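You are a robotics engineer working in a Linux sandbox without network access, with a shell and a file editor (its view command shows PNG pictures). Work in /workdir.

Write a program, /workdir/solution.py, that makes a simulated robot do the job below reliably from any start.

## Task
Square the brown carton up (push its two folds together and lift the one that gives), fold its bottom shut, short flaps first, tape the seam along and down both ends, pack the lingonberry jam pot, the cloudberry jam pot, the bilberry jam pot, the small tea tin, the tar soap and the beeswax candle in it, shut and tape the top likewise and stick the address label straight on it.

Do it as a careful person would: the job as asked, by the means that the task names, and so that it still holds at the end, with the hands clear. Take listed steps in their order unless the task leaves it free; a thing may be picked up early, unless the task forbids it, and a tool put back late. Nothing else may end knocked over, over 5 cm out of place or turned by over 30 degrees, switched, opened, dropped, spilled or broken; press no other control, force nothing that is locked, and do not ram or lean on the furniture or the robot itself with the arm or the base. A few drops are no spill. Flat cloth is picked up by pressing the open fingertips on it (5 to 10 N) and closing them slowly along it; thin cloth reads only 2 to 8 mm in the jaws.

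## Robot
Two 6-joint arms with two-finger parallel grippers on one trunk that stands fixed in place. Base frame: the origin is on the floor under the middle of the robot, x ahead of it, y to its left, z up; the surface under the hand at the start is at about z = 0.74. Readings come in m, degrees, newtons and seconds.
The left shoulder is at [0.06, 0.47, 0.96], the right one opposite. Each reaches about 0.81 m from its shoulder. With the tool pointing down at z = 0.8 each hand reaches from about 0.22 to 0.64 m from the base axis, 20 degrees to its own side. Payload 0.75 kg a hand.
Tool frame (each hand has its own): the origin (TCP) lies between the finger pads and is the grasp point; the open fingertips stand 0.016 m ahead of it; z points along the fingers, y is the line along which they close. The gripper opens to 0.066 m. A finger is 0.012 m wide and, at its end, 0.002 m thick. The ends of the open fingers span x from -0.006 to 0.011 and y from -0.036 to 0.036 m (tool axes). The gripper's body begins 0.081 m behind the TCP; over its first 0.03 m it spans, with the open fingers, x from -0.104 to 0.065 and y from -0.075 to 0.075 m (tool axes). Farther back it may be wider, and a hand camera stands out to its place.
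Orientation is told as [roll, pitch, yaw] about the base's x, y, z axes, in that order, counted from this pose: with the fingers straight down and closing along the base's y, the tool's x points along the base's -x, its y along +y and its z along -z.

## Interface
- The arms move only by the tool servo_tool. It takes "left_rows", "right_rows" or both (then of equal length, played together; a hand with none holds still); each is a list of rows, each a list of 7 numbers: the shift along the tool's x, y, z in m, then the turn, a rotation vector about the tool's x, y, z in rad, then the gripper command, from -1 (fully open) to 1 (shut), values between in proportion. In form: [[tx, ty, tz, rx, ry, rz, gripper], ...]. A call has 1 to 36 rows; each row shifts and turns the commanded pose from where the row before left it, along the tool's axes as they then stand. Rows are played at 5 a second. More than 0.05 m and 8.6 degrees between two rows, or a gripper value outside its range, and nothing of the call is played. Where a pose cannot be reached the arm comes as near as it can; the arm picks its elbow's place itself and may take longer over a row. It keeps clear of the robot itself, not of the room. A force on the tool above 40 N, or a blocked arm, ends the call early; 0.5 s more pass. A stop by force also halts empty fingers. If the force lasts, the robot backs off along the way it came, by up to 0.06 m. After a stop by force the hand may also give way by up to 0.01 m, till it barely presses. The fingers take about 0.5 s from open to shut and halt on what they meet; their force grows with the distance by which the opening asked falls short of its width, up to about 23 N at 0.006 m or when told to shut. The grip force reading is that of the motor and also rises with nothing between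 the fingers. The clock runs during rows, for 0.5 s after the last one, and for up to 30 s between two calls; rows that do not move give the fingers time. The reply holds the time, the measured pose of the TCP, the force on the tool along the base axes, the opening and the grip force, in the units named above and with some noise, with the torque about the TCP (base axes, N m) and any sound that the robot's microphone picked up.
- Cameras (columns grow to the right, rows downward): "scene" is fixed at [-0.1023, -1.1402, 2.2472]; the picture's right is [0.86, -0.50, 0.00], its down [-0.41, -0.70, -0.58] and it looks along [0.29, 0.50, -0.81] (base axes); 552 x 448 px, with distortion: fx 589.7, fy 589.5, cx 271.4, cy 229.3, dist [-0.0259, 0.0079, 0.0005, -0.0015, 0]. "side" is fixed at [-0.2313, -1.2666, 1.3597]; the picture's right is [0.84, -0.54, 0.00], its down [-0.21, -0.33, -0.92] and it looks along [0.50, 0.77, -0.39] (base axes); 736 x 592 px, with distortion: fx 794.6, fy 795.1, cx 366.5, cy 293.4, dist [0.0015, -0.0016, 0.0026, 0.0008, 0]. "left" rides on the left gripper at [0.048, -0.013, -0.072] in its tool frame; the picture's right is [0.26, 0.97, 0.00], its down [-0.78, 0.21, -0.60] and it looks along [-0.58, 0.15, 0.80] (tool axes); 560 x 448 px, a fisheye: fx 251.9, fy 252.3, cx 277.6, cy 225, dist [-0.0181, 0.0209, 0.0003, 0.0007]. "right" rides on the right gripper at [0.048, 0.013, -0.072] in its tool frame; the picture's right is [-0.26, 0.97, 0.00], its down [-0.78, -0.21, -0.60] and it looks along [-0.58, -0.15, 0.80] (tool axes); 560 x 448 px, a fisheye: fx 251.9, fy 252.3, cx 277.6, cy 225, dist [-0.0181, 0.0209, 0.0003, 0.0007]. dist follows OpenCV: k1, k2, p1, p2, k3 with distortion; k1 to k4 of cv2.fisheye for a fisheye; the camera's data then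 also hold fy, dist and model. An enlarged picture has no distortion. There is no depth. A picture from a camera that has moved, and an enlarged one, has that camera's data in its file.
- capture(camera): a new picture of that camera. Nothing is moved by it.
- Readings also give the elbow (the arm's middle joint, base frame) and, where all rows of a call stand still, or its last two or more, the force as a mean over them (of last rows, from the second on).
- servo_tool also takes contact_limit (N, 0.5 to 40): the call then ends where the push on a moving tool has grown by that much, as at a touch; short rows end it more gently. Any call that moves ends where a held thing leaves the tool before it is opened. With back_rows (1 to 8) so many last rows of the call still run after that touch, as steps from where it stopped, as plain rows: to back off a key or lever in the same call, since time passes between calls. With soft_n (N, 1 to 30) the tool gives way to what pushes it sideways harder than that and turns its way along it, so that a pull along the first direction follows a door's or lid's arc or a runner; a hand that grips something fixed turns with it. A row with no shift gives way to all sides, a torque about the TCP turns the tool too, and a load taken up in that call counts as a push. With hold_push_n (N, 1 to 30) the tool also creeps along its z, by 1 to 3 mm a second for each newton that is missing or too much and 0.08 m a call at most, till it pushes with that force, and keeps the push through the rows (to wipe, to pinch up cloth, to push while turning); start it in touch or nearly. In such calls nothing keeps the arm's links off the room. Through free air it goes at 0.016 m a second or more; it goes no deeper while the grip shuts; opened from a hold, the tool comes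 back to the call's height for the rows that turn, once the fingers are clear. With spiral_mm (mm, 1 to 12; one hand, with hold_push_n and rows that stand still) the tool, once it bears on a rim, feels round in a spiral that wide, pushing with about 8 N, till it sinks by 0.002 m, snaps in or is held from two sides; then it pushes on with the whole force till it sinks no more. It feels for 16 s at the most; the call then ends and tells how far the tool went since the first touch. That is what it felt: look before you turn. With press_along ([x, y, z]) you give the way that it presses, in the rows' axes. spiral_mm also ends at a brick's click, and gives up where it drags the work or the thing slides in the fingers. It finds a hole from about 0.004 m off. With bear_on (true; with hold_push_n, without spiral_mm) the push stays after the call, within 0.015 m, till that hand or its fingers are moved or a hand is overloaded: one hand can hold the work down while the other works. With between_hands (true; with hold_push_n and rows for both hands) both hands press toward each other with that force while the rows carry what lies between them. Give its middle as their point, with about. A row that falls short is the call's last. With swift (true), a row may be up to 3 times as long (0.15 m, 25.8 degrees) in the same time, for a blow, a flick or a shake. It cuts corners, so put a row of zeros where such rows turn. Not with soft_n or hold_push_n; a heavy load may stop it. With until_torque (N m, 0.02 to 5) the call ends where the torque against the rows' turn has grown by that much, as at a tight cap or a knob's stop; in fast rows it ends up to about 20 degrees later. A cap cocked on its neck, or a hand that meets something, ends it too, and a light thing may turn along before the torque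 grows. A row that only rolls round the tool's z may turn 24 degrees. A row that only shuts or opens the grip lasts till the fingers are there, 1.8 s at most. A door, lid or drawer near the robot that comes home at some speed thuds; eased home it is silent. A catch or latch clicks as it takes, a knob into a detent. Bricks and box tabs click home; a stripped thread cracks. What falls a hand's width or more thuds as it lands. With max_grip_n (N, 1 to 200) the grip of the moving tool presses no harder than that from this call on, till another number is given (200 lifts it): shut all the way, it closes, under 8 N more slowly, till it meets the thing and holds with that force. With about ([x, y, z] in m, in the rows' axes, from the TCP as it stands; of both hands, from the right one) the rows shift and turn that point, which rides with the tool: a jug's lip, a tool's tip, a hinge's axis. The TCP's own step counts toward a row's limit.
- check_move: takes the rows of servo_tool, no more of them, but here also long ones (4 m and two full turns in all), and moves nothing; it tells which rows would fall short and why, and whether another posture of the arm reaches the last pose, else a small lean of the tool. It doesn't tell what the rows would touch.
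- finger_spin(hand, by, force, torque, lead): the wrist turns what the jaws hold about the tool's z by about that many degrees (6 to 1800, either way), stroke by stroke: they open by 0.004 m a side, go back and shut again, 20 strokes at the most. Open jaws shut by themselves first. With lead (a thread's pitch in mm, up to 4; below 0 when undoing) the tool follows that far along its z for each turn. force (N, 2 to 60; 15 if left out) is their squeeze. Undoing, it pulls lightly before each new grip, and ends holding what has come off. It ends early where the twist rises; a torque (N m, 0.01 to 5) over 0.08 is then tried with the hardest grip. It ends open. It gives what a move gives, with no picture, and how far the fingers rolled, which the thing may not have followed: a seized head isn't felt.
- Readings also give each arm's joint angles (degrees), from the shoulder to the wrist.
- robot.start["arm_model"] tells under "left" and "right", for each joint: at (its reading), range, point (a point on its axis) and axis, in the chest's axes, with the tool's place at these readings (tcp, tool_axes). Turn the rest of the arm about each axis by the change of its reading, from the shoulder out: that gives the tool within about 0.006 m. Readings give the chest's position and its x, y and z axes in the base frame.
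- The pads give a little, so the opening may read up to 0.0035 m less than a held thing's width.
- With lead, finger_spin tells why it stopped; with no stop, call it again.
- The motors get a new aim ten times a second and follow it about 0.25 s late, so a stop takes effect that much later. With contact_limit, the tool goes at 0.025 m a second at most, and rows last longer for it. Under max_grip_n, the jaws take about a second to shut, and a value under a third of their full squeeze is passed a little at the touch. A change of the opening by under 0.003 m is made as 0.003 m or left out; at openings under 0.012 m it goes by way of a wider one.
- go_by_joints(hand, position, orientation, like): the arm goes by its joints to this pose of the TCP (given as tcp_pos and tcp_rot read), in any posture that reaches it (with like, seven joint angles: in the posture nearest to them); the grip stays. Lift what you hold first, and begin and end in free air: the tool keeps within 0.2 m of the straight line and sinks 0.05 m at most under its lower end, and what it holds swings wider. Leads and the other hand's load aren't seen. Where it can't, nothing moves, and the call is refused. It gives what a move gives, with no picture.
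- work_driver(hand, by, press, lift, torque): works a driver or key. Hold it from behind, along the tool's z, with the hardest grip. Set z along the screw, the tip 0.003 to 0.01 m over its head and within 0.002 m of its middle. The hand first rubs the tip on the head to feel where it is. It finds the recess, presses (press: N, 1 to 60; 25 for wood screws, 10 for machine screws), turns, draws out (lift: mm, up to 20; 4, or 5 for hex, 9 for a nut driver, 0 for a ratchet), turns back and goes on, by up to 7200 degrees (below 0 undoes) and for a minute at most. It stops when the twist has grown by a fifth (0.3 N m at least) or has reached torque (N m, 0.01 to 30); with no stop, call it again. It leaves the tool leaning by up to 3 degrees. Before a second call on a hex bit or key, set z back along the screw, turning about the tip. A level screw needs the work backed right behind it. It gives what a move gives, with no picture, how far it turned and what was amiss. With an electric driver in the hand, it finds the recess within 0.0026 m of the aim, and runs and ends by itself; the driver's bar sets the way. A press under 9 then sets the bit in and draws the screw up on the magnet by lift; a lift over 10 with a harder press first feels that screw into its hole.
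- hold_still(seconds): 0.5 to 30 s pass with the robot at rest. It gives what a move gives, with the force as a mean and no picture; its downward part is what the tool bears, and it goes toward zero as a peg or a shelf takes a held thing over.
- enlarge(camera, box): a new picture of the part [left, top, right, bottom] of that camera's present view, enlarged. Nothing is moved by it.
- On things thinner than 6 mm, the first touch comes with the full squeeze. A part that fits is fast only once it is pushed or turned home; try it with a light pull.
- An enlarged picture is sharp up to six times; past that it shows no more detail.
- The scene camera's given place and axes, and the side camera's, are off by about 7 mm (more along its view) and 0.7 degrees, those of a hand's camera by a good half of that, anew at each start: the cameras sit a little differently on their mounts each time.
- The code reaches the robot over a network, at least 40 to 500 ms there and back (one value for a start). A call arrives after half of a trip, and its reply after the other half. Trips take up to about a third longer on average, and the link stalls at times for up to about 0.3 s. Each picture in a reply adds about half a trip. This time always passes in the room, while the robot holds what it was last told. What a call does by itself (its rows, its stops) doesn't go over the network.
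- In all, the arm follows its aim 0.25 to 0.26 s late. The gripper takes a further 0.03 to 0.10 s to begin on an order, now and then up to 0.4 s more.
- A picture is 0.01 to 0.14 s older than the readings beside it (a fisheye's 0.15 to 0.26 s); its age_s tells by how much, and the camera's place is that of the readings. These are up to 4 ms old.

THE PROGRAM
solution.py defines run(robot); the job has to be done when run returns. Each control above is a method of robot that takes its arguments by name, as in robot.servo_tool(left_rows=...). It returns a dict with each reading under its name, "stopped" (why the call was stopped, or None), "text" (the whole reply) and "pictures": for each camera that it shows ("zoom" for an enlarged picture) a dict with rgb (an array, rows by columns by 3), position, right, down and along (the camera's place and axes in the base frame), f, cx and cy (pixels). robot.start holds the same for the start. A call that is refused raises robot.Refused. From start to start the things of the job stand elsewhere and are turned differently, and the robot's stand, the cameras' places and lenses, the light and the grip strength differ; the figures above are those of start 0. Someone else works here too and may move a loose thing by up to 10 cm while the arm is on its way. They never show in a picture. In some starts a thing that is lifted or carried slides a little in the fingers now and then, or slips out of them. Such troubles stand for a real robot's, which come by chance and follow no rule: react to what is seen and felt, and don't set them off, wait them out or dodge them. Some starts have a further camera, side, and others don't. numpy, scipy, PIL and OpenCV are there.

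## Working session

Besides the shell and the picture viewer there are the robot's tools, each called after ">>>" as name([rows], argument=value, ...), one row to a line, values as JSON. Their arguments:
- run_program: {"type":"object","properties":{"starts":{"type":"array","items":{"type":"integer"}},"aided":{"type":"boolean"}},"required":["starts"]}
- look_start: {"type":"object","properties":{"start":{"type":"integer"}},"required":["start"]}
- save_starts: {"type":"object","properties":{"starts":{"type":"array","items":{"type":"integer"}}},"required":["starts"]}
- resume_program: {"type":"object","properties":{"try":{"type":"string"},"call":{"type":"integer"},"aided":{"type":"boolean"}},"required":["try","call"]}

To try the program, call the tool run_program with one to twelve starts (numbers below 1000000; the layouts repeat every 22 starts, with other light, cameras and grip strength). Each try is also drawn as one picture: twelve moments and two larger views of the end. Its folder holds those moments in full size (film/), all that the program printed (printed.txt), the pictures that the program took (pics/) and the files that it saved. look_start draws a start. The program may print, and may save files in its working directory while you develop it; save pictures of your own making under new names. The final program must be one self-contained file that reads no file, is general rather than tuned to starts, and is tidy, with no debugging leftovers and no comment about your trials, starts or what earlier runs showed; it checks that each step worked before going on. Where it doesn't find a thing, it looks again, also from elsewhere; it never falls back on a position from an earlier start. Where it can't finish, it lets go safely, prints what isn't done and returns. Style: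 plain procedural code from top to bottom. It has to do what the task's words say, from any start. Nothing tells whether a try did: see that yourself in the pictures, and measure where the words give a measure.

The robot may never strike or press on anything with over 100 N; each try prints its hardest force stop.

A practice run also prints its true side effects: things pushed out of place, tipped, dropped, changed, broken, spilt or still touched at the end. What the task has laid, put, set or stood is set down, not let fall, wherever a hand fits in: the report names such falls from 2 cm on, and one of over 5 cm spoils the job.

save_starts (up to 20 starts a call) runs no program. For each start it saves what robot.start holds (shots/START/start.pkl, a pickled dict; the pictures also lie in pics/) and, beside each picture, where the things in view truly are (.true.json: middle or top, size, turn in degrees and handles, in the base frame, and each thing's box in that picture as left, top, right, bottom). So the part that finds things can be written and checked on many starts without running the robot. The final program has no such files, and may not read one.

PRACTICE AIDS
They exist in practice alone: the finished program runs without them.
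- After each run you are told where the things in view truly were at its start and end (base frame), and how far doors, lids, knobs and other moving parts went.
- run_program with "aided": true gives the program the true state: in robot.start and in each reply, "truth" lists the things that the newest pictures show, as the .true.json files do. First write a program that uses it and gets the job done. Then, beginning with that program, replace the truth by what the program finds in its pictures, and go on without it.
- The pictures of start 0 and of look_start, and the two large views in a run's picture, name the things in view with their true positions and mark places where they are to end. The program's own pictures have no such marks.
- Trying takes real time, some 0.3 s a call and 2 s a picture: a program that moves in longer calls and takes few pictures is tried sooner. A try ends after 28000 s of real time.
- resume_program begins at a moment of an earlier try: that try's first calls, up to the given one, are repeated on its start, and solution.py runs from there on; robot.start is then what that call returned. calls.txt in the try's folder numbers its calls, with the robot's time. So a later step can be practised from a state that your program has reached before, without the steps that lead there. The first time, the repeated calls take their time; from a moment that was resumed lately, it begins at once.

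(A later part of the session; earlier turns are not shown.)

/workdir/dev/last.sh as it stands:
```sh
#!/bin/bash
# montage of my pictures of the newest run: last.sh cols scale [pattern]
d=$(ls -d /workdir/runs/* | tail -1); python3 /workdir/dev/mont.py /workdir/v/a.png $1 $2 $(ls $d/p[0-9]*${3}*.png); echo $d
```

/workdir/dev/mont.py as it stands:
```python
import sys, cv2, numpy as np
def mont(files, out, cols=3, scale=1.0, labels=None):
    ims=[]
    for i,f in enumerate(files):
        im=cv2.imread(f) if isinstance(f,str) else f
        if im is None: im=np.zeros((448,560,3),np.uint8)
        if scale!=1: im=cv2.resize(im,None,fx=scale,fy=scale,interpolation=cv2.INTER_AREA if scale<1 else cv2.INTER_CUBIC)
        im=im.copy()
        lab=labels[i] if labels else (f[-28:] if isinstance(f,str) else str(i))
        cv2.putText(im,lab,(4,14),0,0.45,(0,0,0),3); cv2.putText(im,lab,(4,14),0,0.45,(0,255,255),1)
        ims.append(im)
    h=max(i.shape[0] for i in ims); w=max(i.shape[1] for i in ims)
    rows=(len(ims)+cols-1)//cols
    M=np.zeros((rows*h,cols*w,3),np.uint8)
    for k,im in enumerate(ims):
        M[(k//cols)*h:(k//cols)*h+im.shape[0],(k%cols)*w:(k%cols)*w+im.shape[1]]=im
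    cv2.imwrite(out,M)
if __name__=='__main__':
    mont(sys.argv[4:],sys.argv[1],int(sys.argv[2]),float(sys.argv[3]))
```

>>> resume_program(try="023_start11", call=107, aided=true)

```text
start 11: the program ran to its end; ended at 237 s after 25 calls; force stops 0; side effects: none; picture: runs/028_start11/film.png
truly, at the start (base frame, m): brown carton middle [0.463, -0.125, 0.742], turned -96.0 degrees; lingonberry jam pot middle [0.582, 0.04, 0.771], turned -177.0 degrees; brown carton inside top [0.422, -0.121, 0.818], turned -96.0 degrees; cloudberry jam pot middle [0.36, 0.078, 0.771], turned 178.0 degrees; bilberry jam pot middle [0.352, 0.171, 0.771], turned 70.0 degrees; small tea tin middle [0.45, 0.185, 0.774], turned -1.0 degrees; tar soap middle [0.494, 0.282, 0.753], turned -86.0 degrees; beeswax candle middle [0.452, 0.042, 0.769], turned -46.0 degrees; address label middle [0.625, 0.159, 0.815], turned -93.0 degrees; brown carton left bottom flap middle [0.384, -0.087, 0.748], turned to 0.0 degrees (shut 90.0, open 0.0); brown carton front bottom flap middle [0.378, -0.117, 0.742], turned to 0.0 degrees (shut 90.0, open 0.0); brown carton left wall middle [0.466, -0.095, 0.748], turned to 2.0 degrees (shut 90.0, open 0.0); brown carton back bottom flap middle [0.363, -0.266, 0.751], turned to 0.0 degrees (shut 90.0, open 0.0); brown carton right bottom flap middle [0.364, -0.296, 0.744], turned to -0.0 degrees (shut 90.0, open 0.0); brown carton back wall middle [0.449, -0.274, 0.751], turned to 178.0 degrees (shut 90.0, open 0.0); brown carton right wall middle [0.446, -0.304, 0.744], turned to 2.0 degrees (shut 90.0, open 0.0)
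truly, at the end (base frame, m): brown carton middle [0.329, -0.123, 0.864], turned -82.0 degrees; lingonberry jam pot middle [0.592, 0.039, 0.771], turned 179.0 degrees; brown carton inside top [0.405, -0.112, 0.906], turned -82.0 degrees; cloudberry jam pot middle [0.418, 0.371, 0.771], turned 176.0 degrees; bilberry jam pot middle [0.352, 0.171, 0.771], turned 70.0 degrees; small tea tin middle [0.45, 0.185, 0.774], turned -1.0 degrees; tar soap middle [0.494, 0.282, 0.753], turned -86.0 degrees; beeswax candle middle [0.331, 0.297, 0.769], turned -47.0 degrees; address label middle [0.625, 0.159, 0.815], turned -93.0 degrees; brown carton left bottom flap middle [0.396, -0.037, 0.925], turned to 64.0 degrees (shut 90.0, open 0.0); brown carton right bottom flap middle [0.413, -0.184, 0.929], turned to 56.8 degrees (shut 90.0, open 0.0); brown carton front bottom flap middle [0.328, -0.123, 0.95], turned to -1.2 degrees (shut 90.0, open 0.0); brown carton back bottom flap middle [0.481, -0.096, 0.95], turned to -1.4 degrees (shut 90.0, open 0.0); brown carton left wall middle [0.39, -0.003, 0.864], turned to 92.2 degrees (shut 90.0, open 0.0); brown carton right wall middle [0.419, -0.215, 0.864], turned to 92.2 degrees (shut 90.0, open 0.0); brown carton back wall middle [0.48, -0.096, 0.864], turned to 87.8 degrees (shut 90.0, open 0.0)
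truly, parts that move: brown carton left bottom flap turns from 90 (shut) to 0 (open) degrees: 0 at the start, 0 to 108.1 on the way, 64 at the end; brown carton front bottom flap turns from 90 (shut) to 0 (open) degrees: 0 at the start, -2.7 to 1.1 on the way, -1.2 at the end; brown carton left wall turns from 90 (shut) to 0 (open) degrees: 2 at the start, 2 to 92.4 on the way, 92.2 at the end; brown carton back bottom flap turns from 90 (shut) to 0 (open) degrees: 0 at the start, -1.5 to 0 on the way, -1.4 at the end; brown carton right bottom flap turns from 90 (shut) to 0 (open) degrees: -0 at the start, -0 to 102.4 on the way, 56.8 at the end; brown carton back wall turns from 90 (shut) to 0 (open) degrees: 178 at the start, 87.5 to 178 on the way, 87.8 at the end; brown carton right wall turns from 90 (shut) to 0 (open) degrees: 2 at the start, 2 to 92.5 on the way, 92.2 at the end; brown carton left top flap turns from 90 (shut) to 0 (open) degrees: 0.1 at the start, 0.1 to 0.1 on the way, 0.1 at the end
[108] l p [0.444 0.108 1.021] e [ -1  -2 -22] [1.3 1.9 0.1] F [ 0 -1 -6] gap 0.0657 j [ 29  22  79  45  68 -80]
[109] l p [ 0.395 -0.012  1.04 ] e [ 2 -2 -5] [0.4 0.  0.3] F [0 1 2] gap 0.0325 j [ 42  21  98 109  45  56]
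[109] r p [ 0.408 -0.218  1.048] e [-4  0  2] [ 0.1 -1.1  0.9] F [2 0 2] gap 0.0325 j [  9  12 111  85  83  56]
[110] l p [ 0.395 -0.013  1.006] e [ 2 -3 -4] [0.5 0.1 0.2] F [ 1 -2  4] gap 0.0325 j [ 42  25 100 114  47  50]
[110] r p [ 0.409 -0.218  1.013] e [-2  0  3] [ 0.1 -0.9  0.8] F [ 1 -1  4] gap 0.0325 j [  8  16 113  86  83  50]
  @111 t180 bb=-0 K=95 fb=1 lb=0 L=85 rb=2 R=85 [0.325, -0.115, 0.864] -85.0 90
[112] l p [ 0.396 -0.05   0.991] e [ 0 -4 12] [-1.7  1.7  0.2] F [-6  4 12] gap 0.0325 j [ 45  31  94 119  46  48]
[112] r p [ 0.41  -0.187  0.986] e [ 2 -6  7] [ 0.9 -1.5 -0.5] F [-5 -5  6] gap 0.0325 j [ 13  20 114  91  79  44]
  @113 t184 bb=-0 K=95 fb=-0 lb=30 L=85 rb=22 R=85 [0.326, -0.115, 0.864] -85.0 90
[114] l p [ 0.396 -0.074  0.956] e [-2 -4  4] [-0.8  1.3 -0.1] F [-7  9  8] gap 0.0325 j [ 47  37  88 116  42  50]
[114] r p [ 0.405 -0.156  0.96 ] e [-1  2  9] [ 1.2 -1.9  0.4] F [-4  0  6] gap 0.0329 j [ 18  23 113  92  73  43]
  @115 t186 bb=-1 K=94 fb=-3 lb=65 L=86 rb=54 R=86 [0.323, -0.116, 0.864] -86.0 90
[116] l p [ 0.391 -0.064  0.91 ] e [-6 -6 -1] [-0.2  1.   0.1] F [-4  3  5] gap 0.0325 j [49 36 82 68 31 94]
[116] r p [ 0.405 -0.17   0.907] e [-2  0 -5] [0.5 0.4 0.7] F [ 1  0 -3] gap 0.0325 j [ 21  21 111  70  58  59]
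  @117 t188 bb=-2 K=93 fb=-1 lb=108 L=87 rb=101 R=87 [0.324, -0.123, 0.864] -85.0 90
  @119 t191 bb=-2 K=93 fb=-1 lb=55 L=87 rb=51 R=87 [0.324, -0.123, 0.864] -85.0 90
  @121 t194 bb=-1 K=88 fb=-1 lb=108 L=92 rb=102 R=92 [0.322, -0.121, 0.864] -86.0 90
  @123 t196 bb=-1 K=88 fb=-1 lb=58 L=92 rb=54 R=92 [0.323, -0.127, 0.864] -85.0 90
  @125 t199 bb=-1 K=88 fb=-1 lb=108 L=92 rb=98 R=92 [0.325, -0.119, 0.864] -85.0 90
  @128 t232 bb=-1 K=88 fb=-1 lb=64 L=92 rb=57 R=92 [0.326, -0.119, 0.864] -84.0 90
  @130 t234 bb=-1 K=88 fb=-1 lb=108 L=92 rb=96 R=92 [0.328, -0.119, 0.864] -83.0 90
[131] l p [ 0.398 -0.066  0.971] e [  1  -4 -23] [1.8 1.1 0.1] F [  8 -10  -4] gap 0.0325 j [ 47  34  90 115  43  50]
[131] r p [ 0.404 -0.165  0.986] e [-3  1 -8] [-0.5  0.7  0.7] F [ 4  1 -5] gap 0.0325 j [ 17  20 113  91  76  48]
  @132 t237 bb=-1 K=88 fb=-1 lb=64 L=92 rb=57 R=92 [0.329, -0.123, 0.864] -82.0 90
```

```bash
cd /workdir; dev/last.sh 4 0.55 side
```

```text
/workdir/runs/028_start11
```

View /workdir/v/a.png

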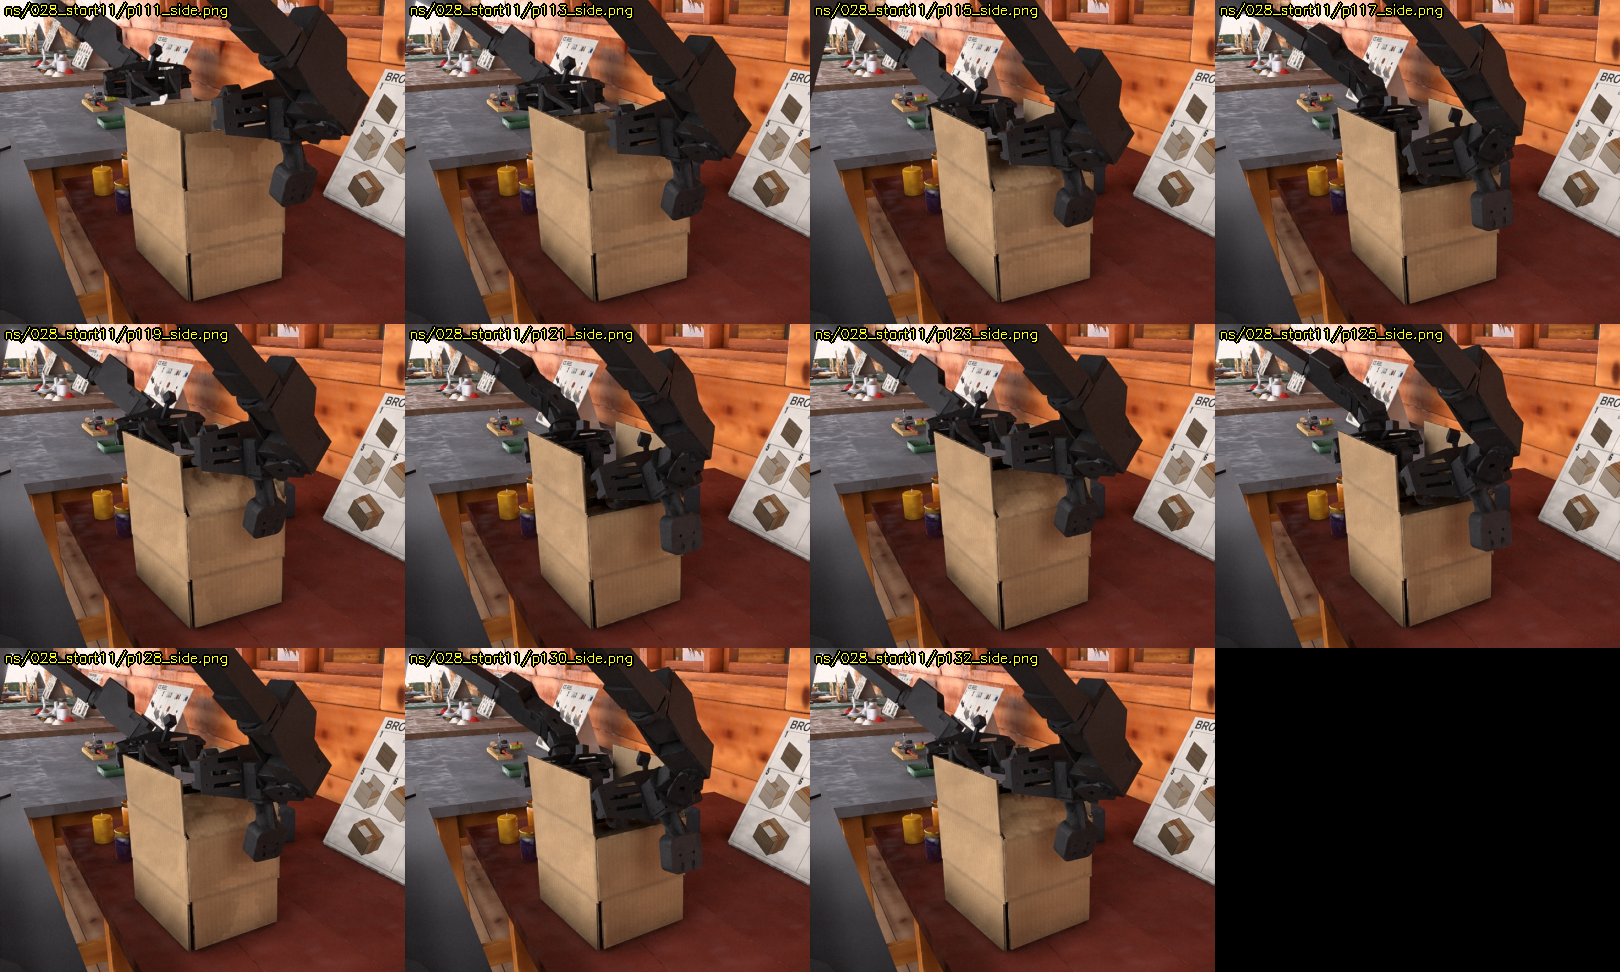

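```bash
cd /workdir && ls && ls dev runs && cp dev/e.py dev/e_short.py && cat dev/lib.py
```

```text
dev
pics
runs
shots
solution.py
start0
v
dev:
build.py
dry.py
e.py
e_overfold.py
e_stand.py
e_tip2.py
geo.py
last.sh
lib.py
mont.py
t1.py
t2.py
tab.py
tab2.py

runs:
003_start0
004_start0
005_start11
006_start11
007_start11
008_start11
009_start11
010_start11
011_start11
012_start11
013_start11
014_start11
015_start11
016_start11
017_start11
018_start11
019_start11
020_start11
021_start11
022_start11
023_start11
024_start11
025_start11
026_start11
027_start11
028_start11
import numpy as np, cv2, json, pickle, time
from scipy.spatial.transform import Rotation as Rot
TABLE=0.74
R0=np.diag([-1.,1.,-1.])
X,Y,Z=np.eye(3)
S={'n':0}
HANDS=('left','right')
def vec(*a): return np.array(a,float)
def unit(v): v=np.asarray(v,float); return v/np.linalg.norm(v)
def turn(axis,deg): return Rot.from_rotvec(unit(axis)*np.radians(deg)).as_matrix()
def rot_of(rpy): return Rot.from_euler('xyz',rpy,degrees=True).as_matrix()@R0
def rpy_of(R): return Rot.from_matrix(R@R0).as_euler('xyz',degrees=True)
def rotvec(R): return Rot.from_matrix(R).as_rotvec()
def frame(z,y):
    z=unit(z); y=unit(y-(y@z)*z); return np.c_[np.cross(y,z),y,z]
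def call(name,**kw):
    S['n']+=1
    r=getattr(ROBOT,name)(**kw)
    if 't' in r: S['r']={k:v for k,v in r.items() if k not in('pictures','text')}
    if r.get('truth'): S['T']={t['name'].replace('brown carton ',''):t for t in r['truth']}
    for c,p in r.get('pictures',{}).items():
        f=f"p{S['n']:03d}_{kw.get('camera')}"
        cv2.imwrite(f+'.png',p['rgb'][...,::-1]); json.dump({k:(v.tolist() if hasattr(v,'tolist') else v) for k,v in p.items() if k!='rgb'},open(f+'.json','w'))
    if name!='servo_tool': dump()
    return r
def dump():
    with open('state.pk','ab') as f: pickle.dump(S,f)
def read(h): r=S['r']; return np.array(r[h+'_tcp_pos']),rot_of(r[h+'_tcp_rot'])
def begin(robot):
    global ROBOT
    ROBOT=robot
    if RESUME:
        S.update(pickle.loads(RESUME)); return
    S['r']={k:v for k,v in robot.start.items() if k not in('pictures','text')}
    S['cams']={k:{a:b for a,b in v.items() if a!='rgb'} for k,v in robot.start['pictures'].items()}
    if robot.start.get('truth'): S['T']={t['name'].replace('brown carton ',''):t for t in robot.start['truth']}
    for h in HANDS: S[h]=list(read(h))+[-1.]
def grip_for(gap): return float(np.clip(1-2*gap/0.066,-1,1))
def move(left=None,right=None,v=0.15,w=35,hold=1,quiet=False,**opt):
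    """each hand: a list of (p,R,g) waypoints (None keeps the value)"""
    ways={h:([t] if isinstance(t,tuple) else t) for h,t in (('left',left),('right',right)) if t is not None}
    for h in ways: track(h,ways[h],verbose=False)
    m=max(len(t) for t in ways.values())
    cur={h:list(S[h]) for h in ways}; poses={h:[] for h in ways}
    for i in range(m):
        nxt={}; n=1
        for h,t in ways.items():
            wp=tuple(t[min(i,len(t)-1)])+(None,None)
            nxt[h]=[cur[h][k] if wp[k] is None else wp[k] for k in range(3)]
            n=max(n,int(np.ceil(np.linalg.norm(nxt[h][0]-cur[h][0])/(v*0.2)-1e-6)),int(np.ceil(np.degrees(np.linalg.norm(rotvec(cur[h][1].T@nxt[h][1])))/(w*0.2)-1e-6)))
        for h in ways:
            a,b=cur[h],nxt[h]; rv=rotvec(a[1].T@b[1])
            poses[h]+=[[a[0]+(b[0]-a[0])*k/n,a[1]@Rot.from_rotvec(rv*k/n).as_matrix(),b[2]] for k in range(1,n+1)]
        cur=nxt
    for h in ways: poses[h]+=[poses[h][-1]]*hold
    N=len(poses[h])
    for i in range(0,N,36):
        kw={}
        for h in ways:
            rows=[]; a=S[h]
            for b in poses[h][i:i+36]:
                rows.append([float(x) for x in np.r_[a[1].T@(b[0]-a[0]),rotvec(a[1].T@b[1]),b[2]]]); a=b
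            kw[h+'_rows']=rows
        r=call('servo_tool',**kw,**opt)
        for h in ways: S[h]=list(poses[h][i:i+36][-1])
        extra=[l for l in r['text'].split('\n') if not l.startswith(('t:','left_','right_','chest','left joints allow','right joints allow','stops so far'))]
        if extra: print('  !!',extra)
        if r['stopped'] or 'out of reach' in r['text']:
            for h in ways: S[h][:2]=read(h)
            dump()
            if 'out of reach' in r['text'] and 'short by 0.00' not in r['text']:
                for h in ways: show(h)
                raise SystemExit
            break
        dump()
    if not quiet:
        for h in ways: show(h)
    return r
def show(h):
    r=S['r']; p,R=read(h)
    print(f"[{S['n']}] {h[0]} p",p.round(3),'e',((p-S[h][0])*1000).round().astype(int),np.degrees(rotvec(R@S[h][1].T)).round(1),'F',np.round(r.get(h+'_mean force',r[h+'_force'])).astype(int),'gap',r[h+'_finger_gap'],'j',np.delete(np.round(r[h+'_joint angles']).astype(int),2))
def snap(P,size=0.35,cams=('side','scene')):
    for c in cams:
        p=S['cams'][c]; d=np.asarray(P)-p['position']; z=d@p['along']
        u=p['cx']+p['f']*(d@p['right'])/z; v=p['cy']+p['f']*(d@p['down'])/z; k=p['f']*size/z/2
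        W,H=(736,592) if c=='side' else (552,448)
        call('enlarge',camera=c,box=[int(max(0,u-k*1.2)),int(max(0,v-k)),int(min(W,u+k*1.2)),int(min(H,v+k))])
def angles():
    print('   ',{k:t['now'] for k,t in S['T'].items() if 'now' in t},{k:(t.get('centre',t.get('top')),t['yaw'],t.get('tilt')) for k,t in S['T'].items() if k in('brown carton','inside','red tape gun')})

def look_from(h,C,P,up):
    """tool pose with the camera at C looking at P; up = world direction of tool +x roughly"""
    a=vec(-0.58,0.15 if h=='left' else -0.15,0.80); o=vec(0.048,-0.013 if h=='left' else 0.013,-0.072)
    A=frame(a,np.cross(a,X)); d=unit(P-C); B=frame(d,np.cross(d,up)); R=B@A.T
    return C-R@o,R

def shoulder(h): return vec(0.06,0.47 if h=='left' else -0.47,0.96)
def forearm(h,w):
    d=w-shoulder(h); n=np.linalg.norm(d); az=np.arctan2(d[1],d[0])
    el=np.arctan2(d[2],np.hypot(d[0],d[1])); m=min(n,0.6057)
    a=np.arccos((0.3058**2+m*m-0.09)/(2*0.3058*m)); b=np.arccos((0.09+m*m-0.3058**2)/(0.6*m))
    j2=90-np.degrees(el+a)-11.2; pitch=np.degrees(b-el)
    return n,[np.degrees(az),j2,pitch+90-j2],turn(Z,np.degrees(az))@turn(Y,pitch)
TOOL=np.c_[Z,Y,X]*vec(1,1,1)
def ikf(h,p,R):
    n,j,F=forearm(h,p-0.1997*R[:,2]); M=F.T@R
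    j6=np.degrees(np.arccos(np.clip(M[0,2],-1,1))); j5=np.degrees(np.arctan2(M[1,2],-M[2,2]))
    N=(turn(X,j5)@turn(Y,j6)).T@M; j7=np.degrees(np.arctan2(N[2,1],N[1,1]))
    return n,np.r_[j,j5,j6,j7]
def ik(h,p,R):
    n,j=ikf(h,p,R); return float(round(n,3)),np.round(j).astype(int).tolist()
def swing_ways(h,p,R,g=None,flip=False,start=None,q0=None,n=10):
    p0,R_0=start or S[h][:2]
    q0=joints_near(h,p0,R_0,joints_now(h) if q0 is None else q0)[1][3:]; q1=ikf(h,p,R)[1][3:]
    if flip: q1=vec(q1[0]-180*np.sign(q1[0]),-q1[1],q1[2]-180*np.sign(q1[2]))
    w0,w1=p0-0.1997*R_0[:,2],p-0.1997*R[:,2]; out=[]
    for k in range(1,n+1):
        w=w0+(w1-w0)*k/n; q=q0+(q1-q0)*k/n
        Rk=forearm(h,w)[2]@turn(X,q[0])@turn(Y,q[1])@turn(X,q[2])@np.c_[-Z,Y,X]
        out.append((w+0.1997*Rk[:,2],Rk,g))
    assert np.allclose(out[-1][1],R,atol=1e-6)
    return out
def swing(h,p,R,g=None,flip=False,v=0.2,w=40,**k): return move(**{h:swing_ways(h,p,R,g,flip)},v=v,w=w,**k)
def go(h,p=None,R=None,g=None,**kw): return move(**{h:(p,R,g)},**kw)
def fix(h,p,n=1):
    for _ in range(n): go(h,S[h][0]+(p-read(h)[0]),quiet=True)
    show(h)
def down(yaw=0,tilt=0,toward=0):
    return turn(turn(Z,toward)@Y,-tilt)@turn(Z,yaw)@R0
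def pickplace(h,a,b,R,z=0.785,gap=0.066):
    a=vec(a[0],a[1],z); b=vec(b[0],b[1],z+0.002)
    go(h,a+0.08*Z,R,-1.,v=0.2,quiet=True); go(h,a+0.04*Z,quiet=True); e=a+0.04*Z-read(h)[0]; go(h,a+e,v=0.08)
    go(h,g=1.,hold=4,max_grip_n=12)
    move(**{h:[(a+0.1*Z,),(b+0.1*Z,),(b+0.02*Z,)]},v=0.15,quiet=True); e=b+0.02*Z-read(h)[0]; go(h,b+e,v=0.05)
    go(h,g=-1.,hold=3,max_grip_n=200,quiet=True); go(h,b+0.1*Z,quiet=True)
def carton():
    t=S['T']['brown carton']; Rz=turn(Z,t['yaw']); return vec(*t['centre'][:2],TABLE),Rz[:,0],Rz[:,1]

def ang(P=(0.42,-0.19,0.85),size=0.5,cams=('side',)):
    snap(vec(*P),size,cams); T=S['T']; b=T.get('brown carton',{})
    print('  @%d t%.0f'%(S['n'],S['r']['t']),' '.join(''.join(w[0] for w in k.split()[:2]).replace('bw','K').replace('lw','L').replace('rw','R')+'=%.0f'%t['now'] for k,t in sorted(T.items()) if 'now' in t),b.get('centre'),b.get('yaw'),b.get('tilt'))

def joints_near(h,p,R,q):
    n,j=ikf(h,p,R); best=None
    for c in (j[3:],np.array([j[3]+180,-j[4],j[5]+180])):
        c=c.copy(); c[[0,2]]=q[[3,5]]+(c[[0,2]]-q[[3,5]]+180)%360-180
        if best is None or np.abs(c-q[3:]).sum()<np.abs(best-q[3:]).sum(): best=c
    return n,np.r_[j[:3],best]
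def joints_now(h):
    q=np.delete(np.array(S['r'][h+'_joint angles'],float),2)
    return q*(vec(-1,1,1,-1,1,-1) if h=='left' else 1)
def track(h,ways,q=None,start=None,verbose=True):
    q=joints_now(h) if q is None else q; a=start or S[h][:2]; out=[]; Q=[]; N=[]
    for w in ways:
        w=tuple(w)+(None,); b=[a[0] if w[0] is None else w[0],a[1] if w[1] is None else w[1]]; rv=rotvec(a[1].T@b[1])
        for k in range(1,13):
            n,q=joints_near(h,a[0]+(b[0]-a[0])*k/12,a[1]@Rot.from_rotvec(rv*k/12).as_matrix(),q); Q.append(q); N.append(n)
        a=b
    Q=np.array(Q)
    if verbose: print('   track',h,'reach %.3f..%.3f'%(min(N),max(N)),'min',Q.min(0).astype(int),'max',Q.max(0).astype(int),'end',q.astype(int),'|j6|min',int(np.abs(Q[:,4]).min()))
    bad=max(N)>0.602 or np.abs(Q[:,[3,5]]).max()>175 or Q[:,1].max()>70 or Q[:,4].max()>126 or Q[:,4].min()<-105 or Q[:,2].max()>165
    if bad:
        print('   BAD track',h,'reach %.3f..%.3f'%(min(N),max(N)),'min',Q.min(0).astype(int),'max',Q.max(0).astype(int)); raise SystemExit
    return q,a
```

```bash
cd /workdir && cat dev/e.py && cat dev/e_overfold.py && cat dev/e_stand.py && cat dev/build.py dev/dry.py dev/last.sh
```

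```text
def fold(H,n,a,lift=0.,g=0.,r=0.06,pitch=None):
    t=np.radians(a); d=np.degrees(np.arctan2(n[1],n[0]))
    pit=np.interp(a,[55,90,110],[8,32,45]) if pitch is None else pitch
    R=down(d+180,90-pit,d); u=np.cos(t)*Z+np.sin(t)*n; m=np.sin(t)*Z-np.cos(t)*n
    over=np.interp(a,[55,75],[0.018,0.]); rr=np.interp(a,[70,90],[0.075,r]); s=np.radians(21-pit)
    tip=H+rr*u+over*(np.cos(s)*n+np.sin(s)*Z)+0.002*np.sin(t)*m+lift*Z
    return tip-0.016*R[:,2]+0.006*R[:,0],R,g
def run(robot):
    begin(robot)
    c=vec(0.402,-0.114,TABLE); ex=turn(Z,-85)@X; P=c+0.17*Z
    Hs={'left':(c-0.107*ex+0.168*Z,ex),'right':(c+0.107*ex+0.168*Z,-ex)}
    def both(ws,**k): return move(**{h:[fold(*Hs[h],*w) for w in ws] for h in HANDS},**k)
    go('left',S['left'][0]+0.22*Z+0.05*Y)
    move(**{h:swing_ways(h,*fold(*Hs[h],0,0.05)) for h in HANDS},v=0.2,w=40)
    both([(0,0.015)]); ang(P)
    both([(a,-0.007) for a in (0,10,20,30)],v=0.03); ang(P)
    both([(a,-0.007) for a in (40,50,60)],v=0.04); ang(P)
    both([(a,-0.007) for a in (70,80,90,95)],v=0.04); ang(P)
    for k in range(3):
        both([(80,0),(60,0),(45,0.02)],v=0.06,quiet=True); ang(P)
        both([(60,-0.007),(75,-0.007),(95,-0.007)],v=0.06,quiet=True); ang(P)
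        if k==1: call('hold_still',seconds=30)
    both([(80,0),(60,0),(45,0.02)],v=0.06); ang(P)
def run(robot):
    begin(robot)
    O,ex,ey=carton(); az=np.degrees(np.arctan2(ex[1],ex[0]))
    def ang(pic=True):
        snap(O+0.07*Z,0.45,['side']); print(S['r']['t'],{k:t['now'] for k,t in S['T'].items() if 'now' in t and 'wall' in k},S['T']['brown carton'].get('centre'),S['T']['brown carton']['yaw'],S['T']['brown carton'].get('tilt'))
    B=O+0.105*ex+0.002*Z
    def vb(th,pre=0.,off=0*Z):
        t=np.radians(th); r=np.cos(t)*ex+np.sin(t)*Z
        C=B+(0.15-pre)*r+0.003*Z+0.001*ex
        R=down(az+180,-np.interp(th,[30,70,90,125,150],[0,15,38,38,25]),az+180)
        return C+0.009*R[:,0]+off,R,-1.
    for a in (35,90,120,150): print(ik('right',*vb(a)[:2]))
    move(right=[vb(32,0,0.04*ex+0.05*Z),vb(32,0,0.02*ex)],v=0.1)
    move(right=[vb(a,0.003) for a in range(35,86,5)],v=0.06); show('left'); ang()
    move(right=[vb(90,0.010),vb(94,0.016)],v=0.06); show('left'); ang()
    go('left',S['left'][0]-0.15*ex+0.06*Z,v=0.1); ang()
    move(right=[vb(a,0.014) for a in range(95,121,5)],v=0.06); ang()
    move(right=[vb(a,0.010) for a in range(125,151,5)],v=0.06,hold=10); ang()
    move(right=[vb(a,0.002) for a in range(145,80,-10)]+[vb(85,0,0.02*Z+0.02*ex),vb(70,0,0.03*Z+0.05*ex)],v=0.06); ang()
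def run(robot):
    begin(robot)
    O,ex,ey=carton()
    K=O+0.155*Z+0.008*ex
    R=frame(ey,-Z)
    p=K-0.052*ey
    c=vec(0.40,-0.17,TABLE)
    Rd=frame(-Z,-X); q=c+vec(0.077,0,0.175)
    p0=S['right'][0]
    w=[(p0+0.06*Z,)]+swing_ways('right',p-0.12*ey+0.07*Z,R,start=(p0+0.06*Z,S['right'][1]))+[(p-0.11*ey,R)]
    print([x[0].round(2).tolist() for x in w])
    track('right',w+[(p,),(p+0.1*Z,),(q+0.08*Z,Rd),(q,)])
    move(right=w,v=0.12); fix('right',p-0.11*ey)
    e=S['right'][0]-(p-0.11*ey)
    go('right',p+e,v=0.08)
    go('right',g=1.,hold=5); ang()
    move(right=[(p+0.1*Z,),(q+0.08*Z,Rd)],v=0.08,w=25); ang()
    go('right',q-0.004*Z,v=0.04); ang()
    go('right',g=-0.2,hold=4); go('right',q+0.12*Z); ang()
    print(S['T']['brown carton'],[ (k,t['pivot'],t['axis']) for k,t in S['T'].items() if 'pivot' in t])
import sys,pickle,glob
exp=sys.argv[1]; res=None
if len(sys.argv)>2:
    d=glob.glob(f'/workdir/runs/{sys.argv[2]}*')[0]; n=int(sys.argv[3])
    f=open(glob.glob(d+'/**/state.pk',recursive=True)[0],'rb')
    while True:
        try: S=pickle.load(f)
        except EOFError: break
        if S['n']==n: res=pickle.dumps(S)
    assert res; print(d)
open('/workdir/solution.py','w').write(f'RESUME={res!r}\n'+open('/workdir/dev/lib.py').read()+'\n'+open(exp).read())
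# dry run of solution.py with an ideal robot (no physics): catches code errors and joint limits
import sys,os,numpy as np,tempfile
src=open('/workdir/solution.py').read(); os.chdir(tempfile.mkdtemp()); G={}; exec(src,G); S=G['S']
class Robot:
    class Refused(Exception): pass
    def __init__(s):
        s.start=None
        if not G['RESUME']:
            import pickle; sys.path.insert(0,'/workdir/dev'); import geo
            s.start=pickle.load(open(f'/workdir/shots/{sys.argv[1]}/start.pkl','rb')); s.start['truth']=list(geo.truth(sys.argv[1]).values())
    def reply(s): return dict(S['r'],text='t:',stopped=None,pictures={})
    def servo_tool(s,left_rows=None,right_rows=None,**k):
        r=s.reply()
        for h,rows in (('left',left_rows),('right',right_rows)):
            if rows:
                p,R=S[h][:2]; q=G['joints_now'](h)
                for w in rows:
                    assert np.linalg.norm(w[:3])<=0.0501 and np.degrees(np.linalg.norm(w[3:6]))<=8.61 and abs(w[6])<=1
                    p=p+R@w[:3]; R=R@G['Rot'].from_rotvec(w[3:6]).as_matrix(); q=G['joints_near'](h,p,R,q)[1]
                r[h+'_tcp_pos']=p; r[h+'_tcp_rot']=G['rpy_of'](R); r[h+'_joint angles']=np.insert(q*(np.array([-1,1,1,-1,1,-1]) if h=='left' else 1),2,0)
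        return r
    def __getattr__(s,n): return lambda **k: s.reply()
if len(sys.argv)<3 and os.environ.get('V') is None:
    G['show']=lambda h:None; G['ang']=lambda *a,**k:None
try: G['run'](Robot()); print('dry ok',S['n'])
except SystemExit: print('dry ABORT at',S['n']); import traceback; print([f'{f.name}:{f.line[:90]}' for f in traceback.extract_tb(sys.exc_info()[2]) if f.line][1:]); print([(f.name,f.lineno) for f in traceback.extract_tb(sys.exc_info()[2])][1:])
#!/bin/bash
# montage of my pictures of the newest run: last.sh cols scale [pattern]
d=$(ls -d /workdir/runs/* | tail -1); python3 /workdir/dev/mont.py /workdir/v/a.png $1 $2 $(ls $d/p[0-9]*${3}*.png); echo $d
```

View /workdir/start0/pics/000_side.png

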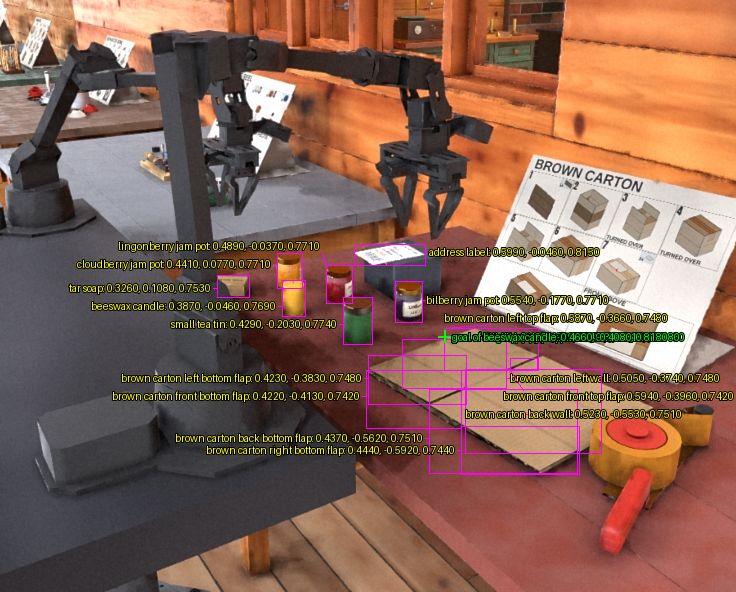

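```bash
cd /workdir
ls runs/028_start11; ls start0 start0/pics; cat runs/028_start11/printed.txt | tail -30; python3 dev/mont.py v/a.png 3 0.7 $(ls runs/028_start11/p1[0-9]*side.png | tail -9)
```

```text
calls.txt
film
film.png
p111_side.json
p111_side.png
p113_side.json
p113_side.png
p115_side.json
p115_side.png
p117_side.json
p117_side.png
p119_side.json
p119_side.png
p121_side.json
p121_side.png
p123_side.json
p123_side.png
p125_side.json
p125_side.png
p128_side.json
p128_side.png
p130_side.json
p130_side.png
p132_side.json
p132_side.png
pics
printed.txt
solution.py
state.pk
start0:
pics

start0/pics:
000_left.json
000_left.png
000_right.json
000_right.png
000_scene.json
000_scene.png
000_side.json
000_side.png
[108] l p [0.444 0.108 1.021] e [ -1  -2 -22] [1.3 1.9 0.1] F [ 0 -1 -6] gap 0.0657 j [ 29  22  79  45  68 -80]
[109] l p [ 0.395 -0.012  1.04 ] e [ 2 -2 -5] [0.4 0.  0.3] F [0 1 2] gap 0.0325 j [ 42  21  98 109  45  56]
[109] r p [ 0.408 -0.218  1.048] e [-4  0  2] [ 0.1 -1.1  0.9] F [2 0 2] gap 0.0325 j [  9  12 111  85  83  56]
[110] l p [ 0.395 -0.013  1.006] e [ 2 -3 -4] [0.5 0.1 0.2] F [ 1 -2  4] gap 0.0325 j [ 42  25 100 114  47  50]
[110] r p [ 0.409 -0.218  1.013] e [-2  0  3] [ 0.1 -0.9  0.8] F [ 1 -1  4] gap 0.0325 j [  8  16 113  86  83  50]
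  @111 t180 bb=-0 K=95 fb=1 lb=0 L=85 rb=2 R=85 [0.325, -0.115, 0.864] -85.0 90
[112] l p [ 0.396 -0.05   0.991] e [ 0 -4 12] [-1.7  1.7  0.2] F [-6  4 12] gap 0.0325 j [ 45  31  94 119  46  48]
[112] r p [ 0.41  -0.187  0.986] e [ 2 -6  7] [ 0.9 -1.5 -0.5] F [-5 -5  6] gap 0.0325 j [ 13  20 114  91  79  44]
  @113 t184 bb=-0 K=95 fb=-0 lb=30 L=85 rb=22 R=85 [0.326, -0.115, 0.864] -85.0 90
[114] l p [ 0.396 -0.074  0.956] e [-2 -4  4] [-0.8  1.3 -0.1] F [-7  9  8] gap 0.0325 j [ 47  37  88 116  42  50]
[114] r p [ 0.405 -0.156  0.96 ] e [-1  2  9] [ 1.2 -1.9  0.4] F [-4  0  6] gap 0.0329 j [ 18  23 113  92  73  43]
  @115 t186 bb=-1 K=94 fb=-3 lb=65 L=86 rb=54 R=86 [0.323, -0.116, 0.864] -86.0 90
[116] l p [ 0.391 -0.064  0.91 ] e [-6 -6 -1] [-0.2  1.   0.1] F [-4  3  5] gap 0.0325 j [49 36 82 68 31 94]
[116] r p [ 0.405 -0.17   0.907] e [-2  0 -5] [0.5 0.4 0.7] F [ 1  0 -3] gap 0.0325 j [ 21  21 111  70  58  59]
  @117 t188 bb=-2 K=93 fb=-1 lb=108 L=87 rb=101 R=87 [0.324, -0.123, 0.864] -85.0 90
  @119 t191 bb=-2 K=93 fb=-1 lb=55 L=87 rb=51 R=87 [0.324, -0.123, 0.864] -85.0 90
  @121 t194 bb=-1 K=88 fb=-1 lb=108 L=92 rb=102 R=92 [0.322, -0.121, 0.864] -86.0 90
  @123 t196 bb=-1 K=88 fb=-1 lb=58 L=92 rb=54 R=92 [0.323, -0.127, 0.864] -85.0 90
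  @125 t199 bb=-1 K=88 fb=-1 lb=108 L=92 rb=98 R=92 [0.325, -0.119, 0.864] -85.0 90
  @128 t232 bb=-1 K=88 fb=-1 lb=64 L=92 rb=57 R=92 [0.326, -0.119, 0.864] -84.0 90
  @130 t234 bb=-1 K=88 fb=-1 lb=108 L=92 rb=96 R=92 [0.328, -0.119, 0.864] -83.0 90
[131] l p [ 0.398 -0.066  0.971] e [  1  -4 -23] [1.8 1.1 0.1] F [  8 -10  -4] gap 0.0325 j [ 47  34  90 115  43  50]
[131] r p [ 0.404 -0.165  0.986] e [-3  1 -8] [-0.5  0.7  0.7] F [ 4  1 -5] gap 0.0325 j [ 17  20 113  91  76  48]
  @132 t237 bb=-1 K=88 fb=-1 lb=64 L=92 rb=57 R=92 [0.329, -0.123, 0.864] -82.0 90
```

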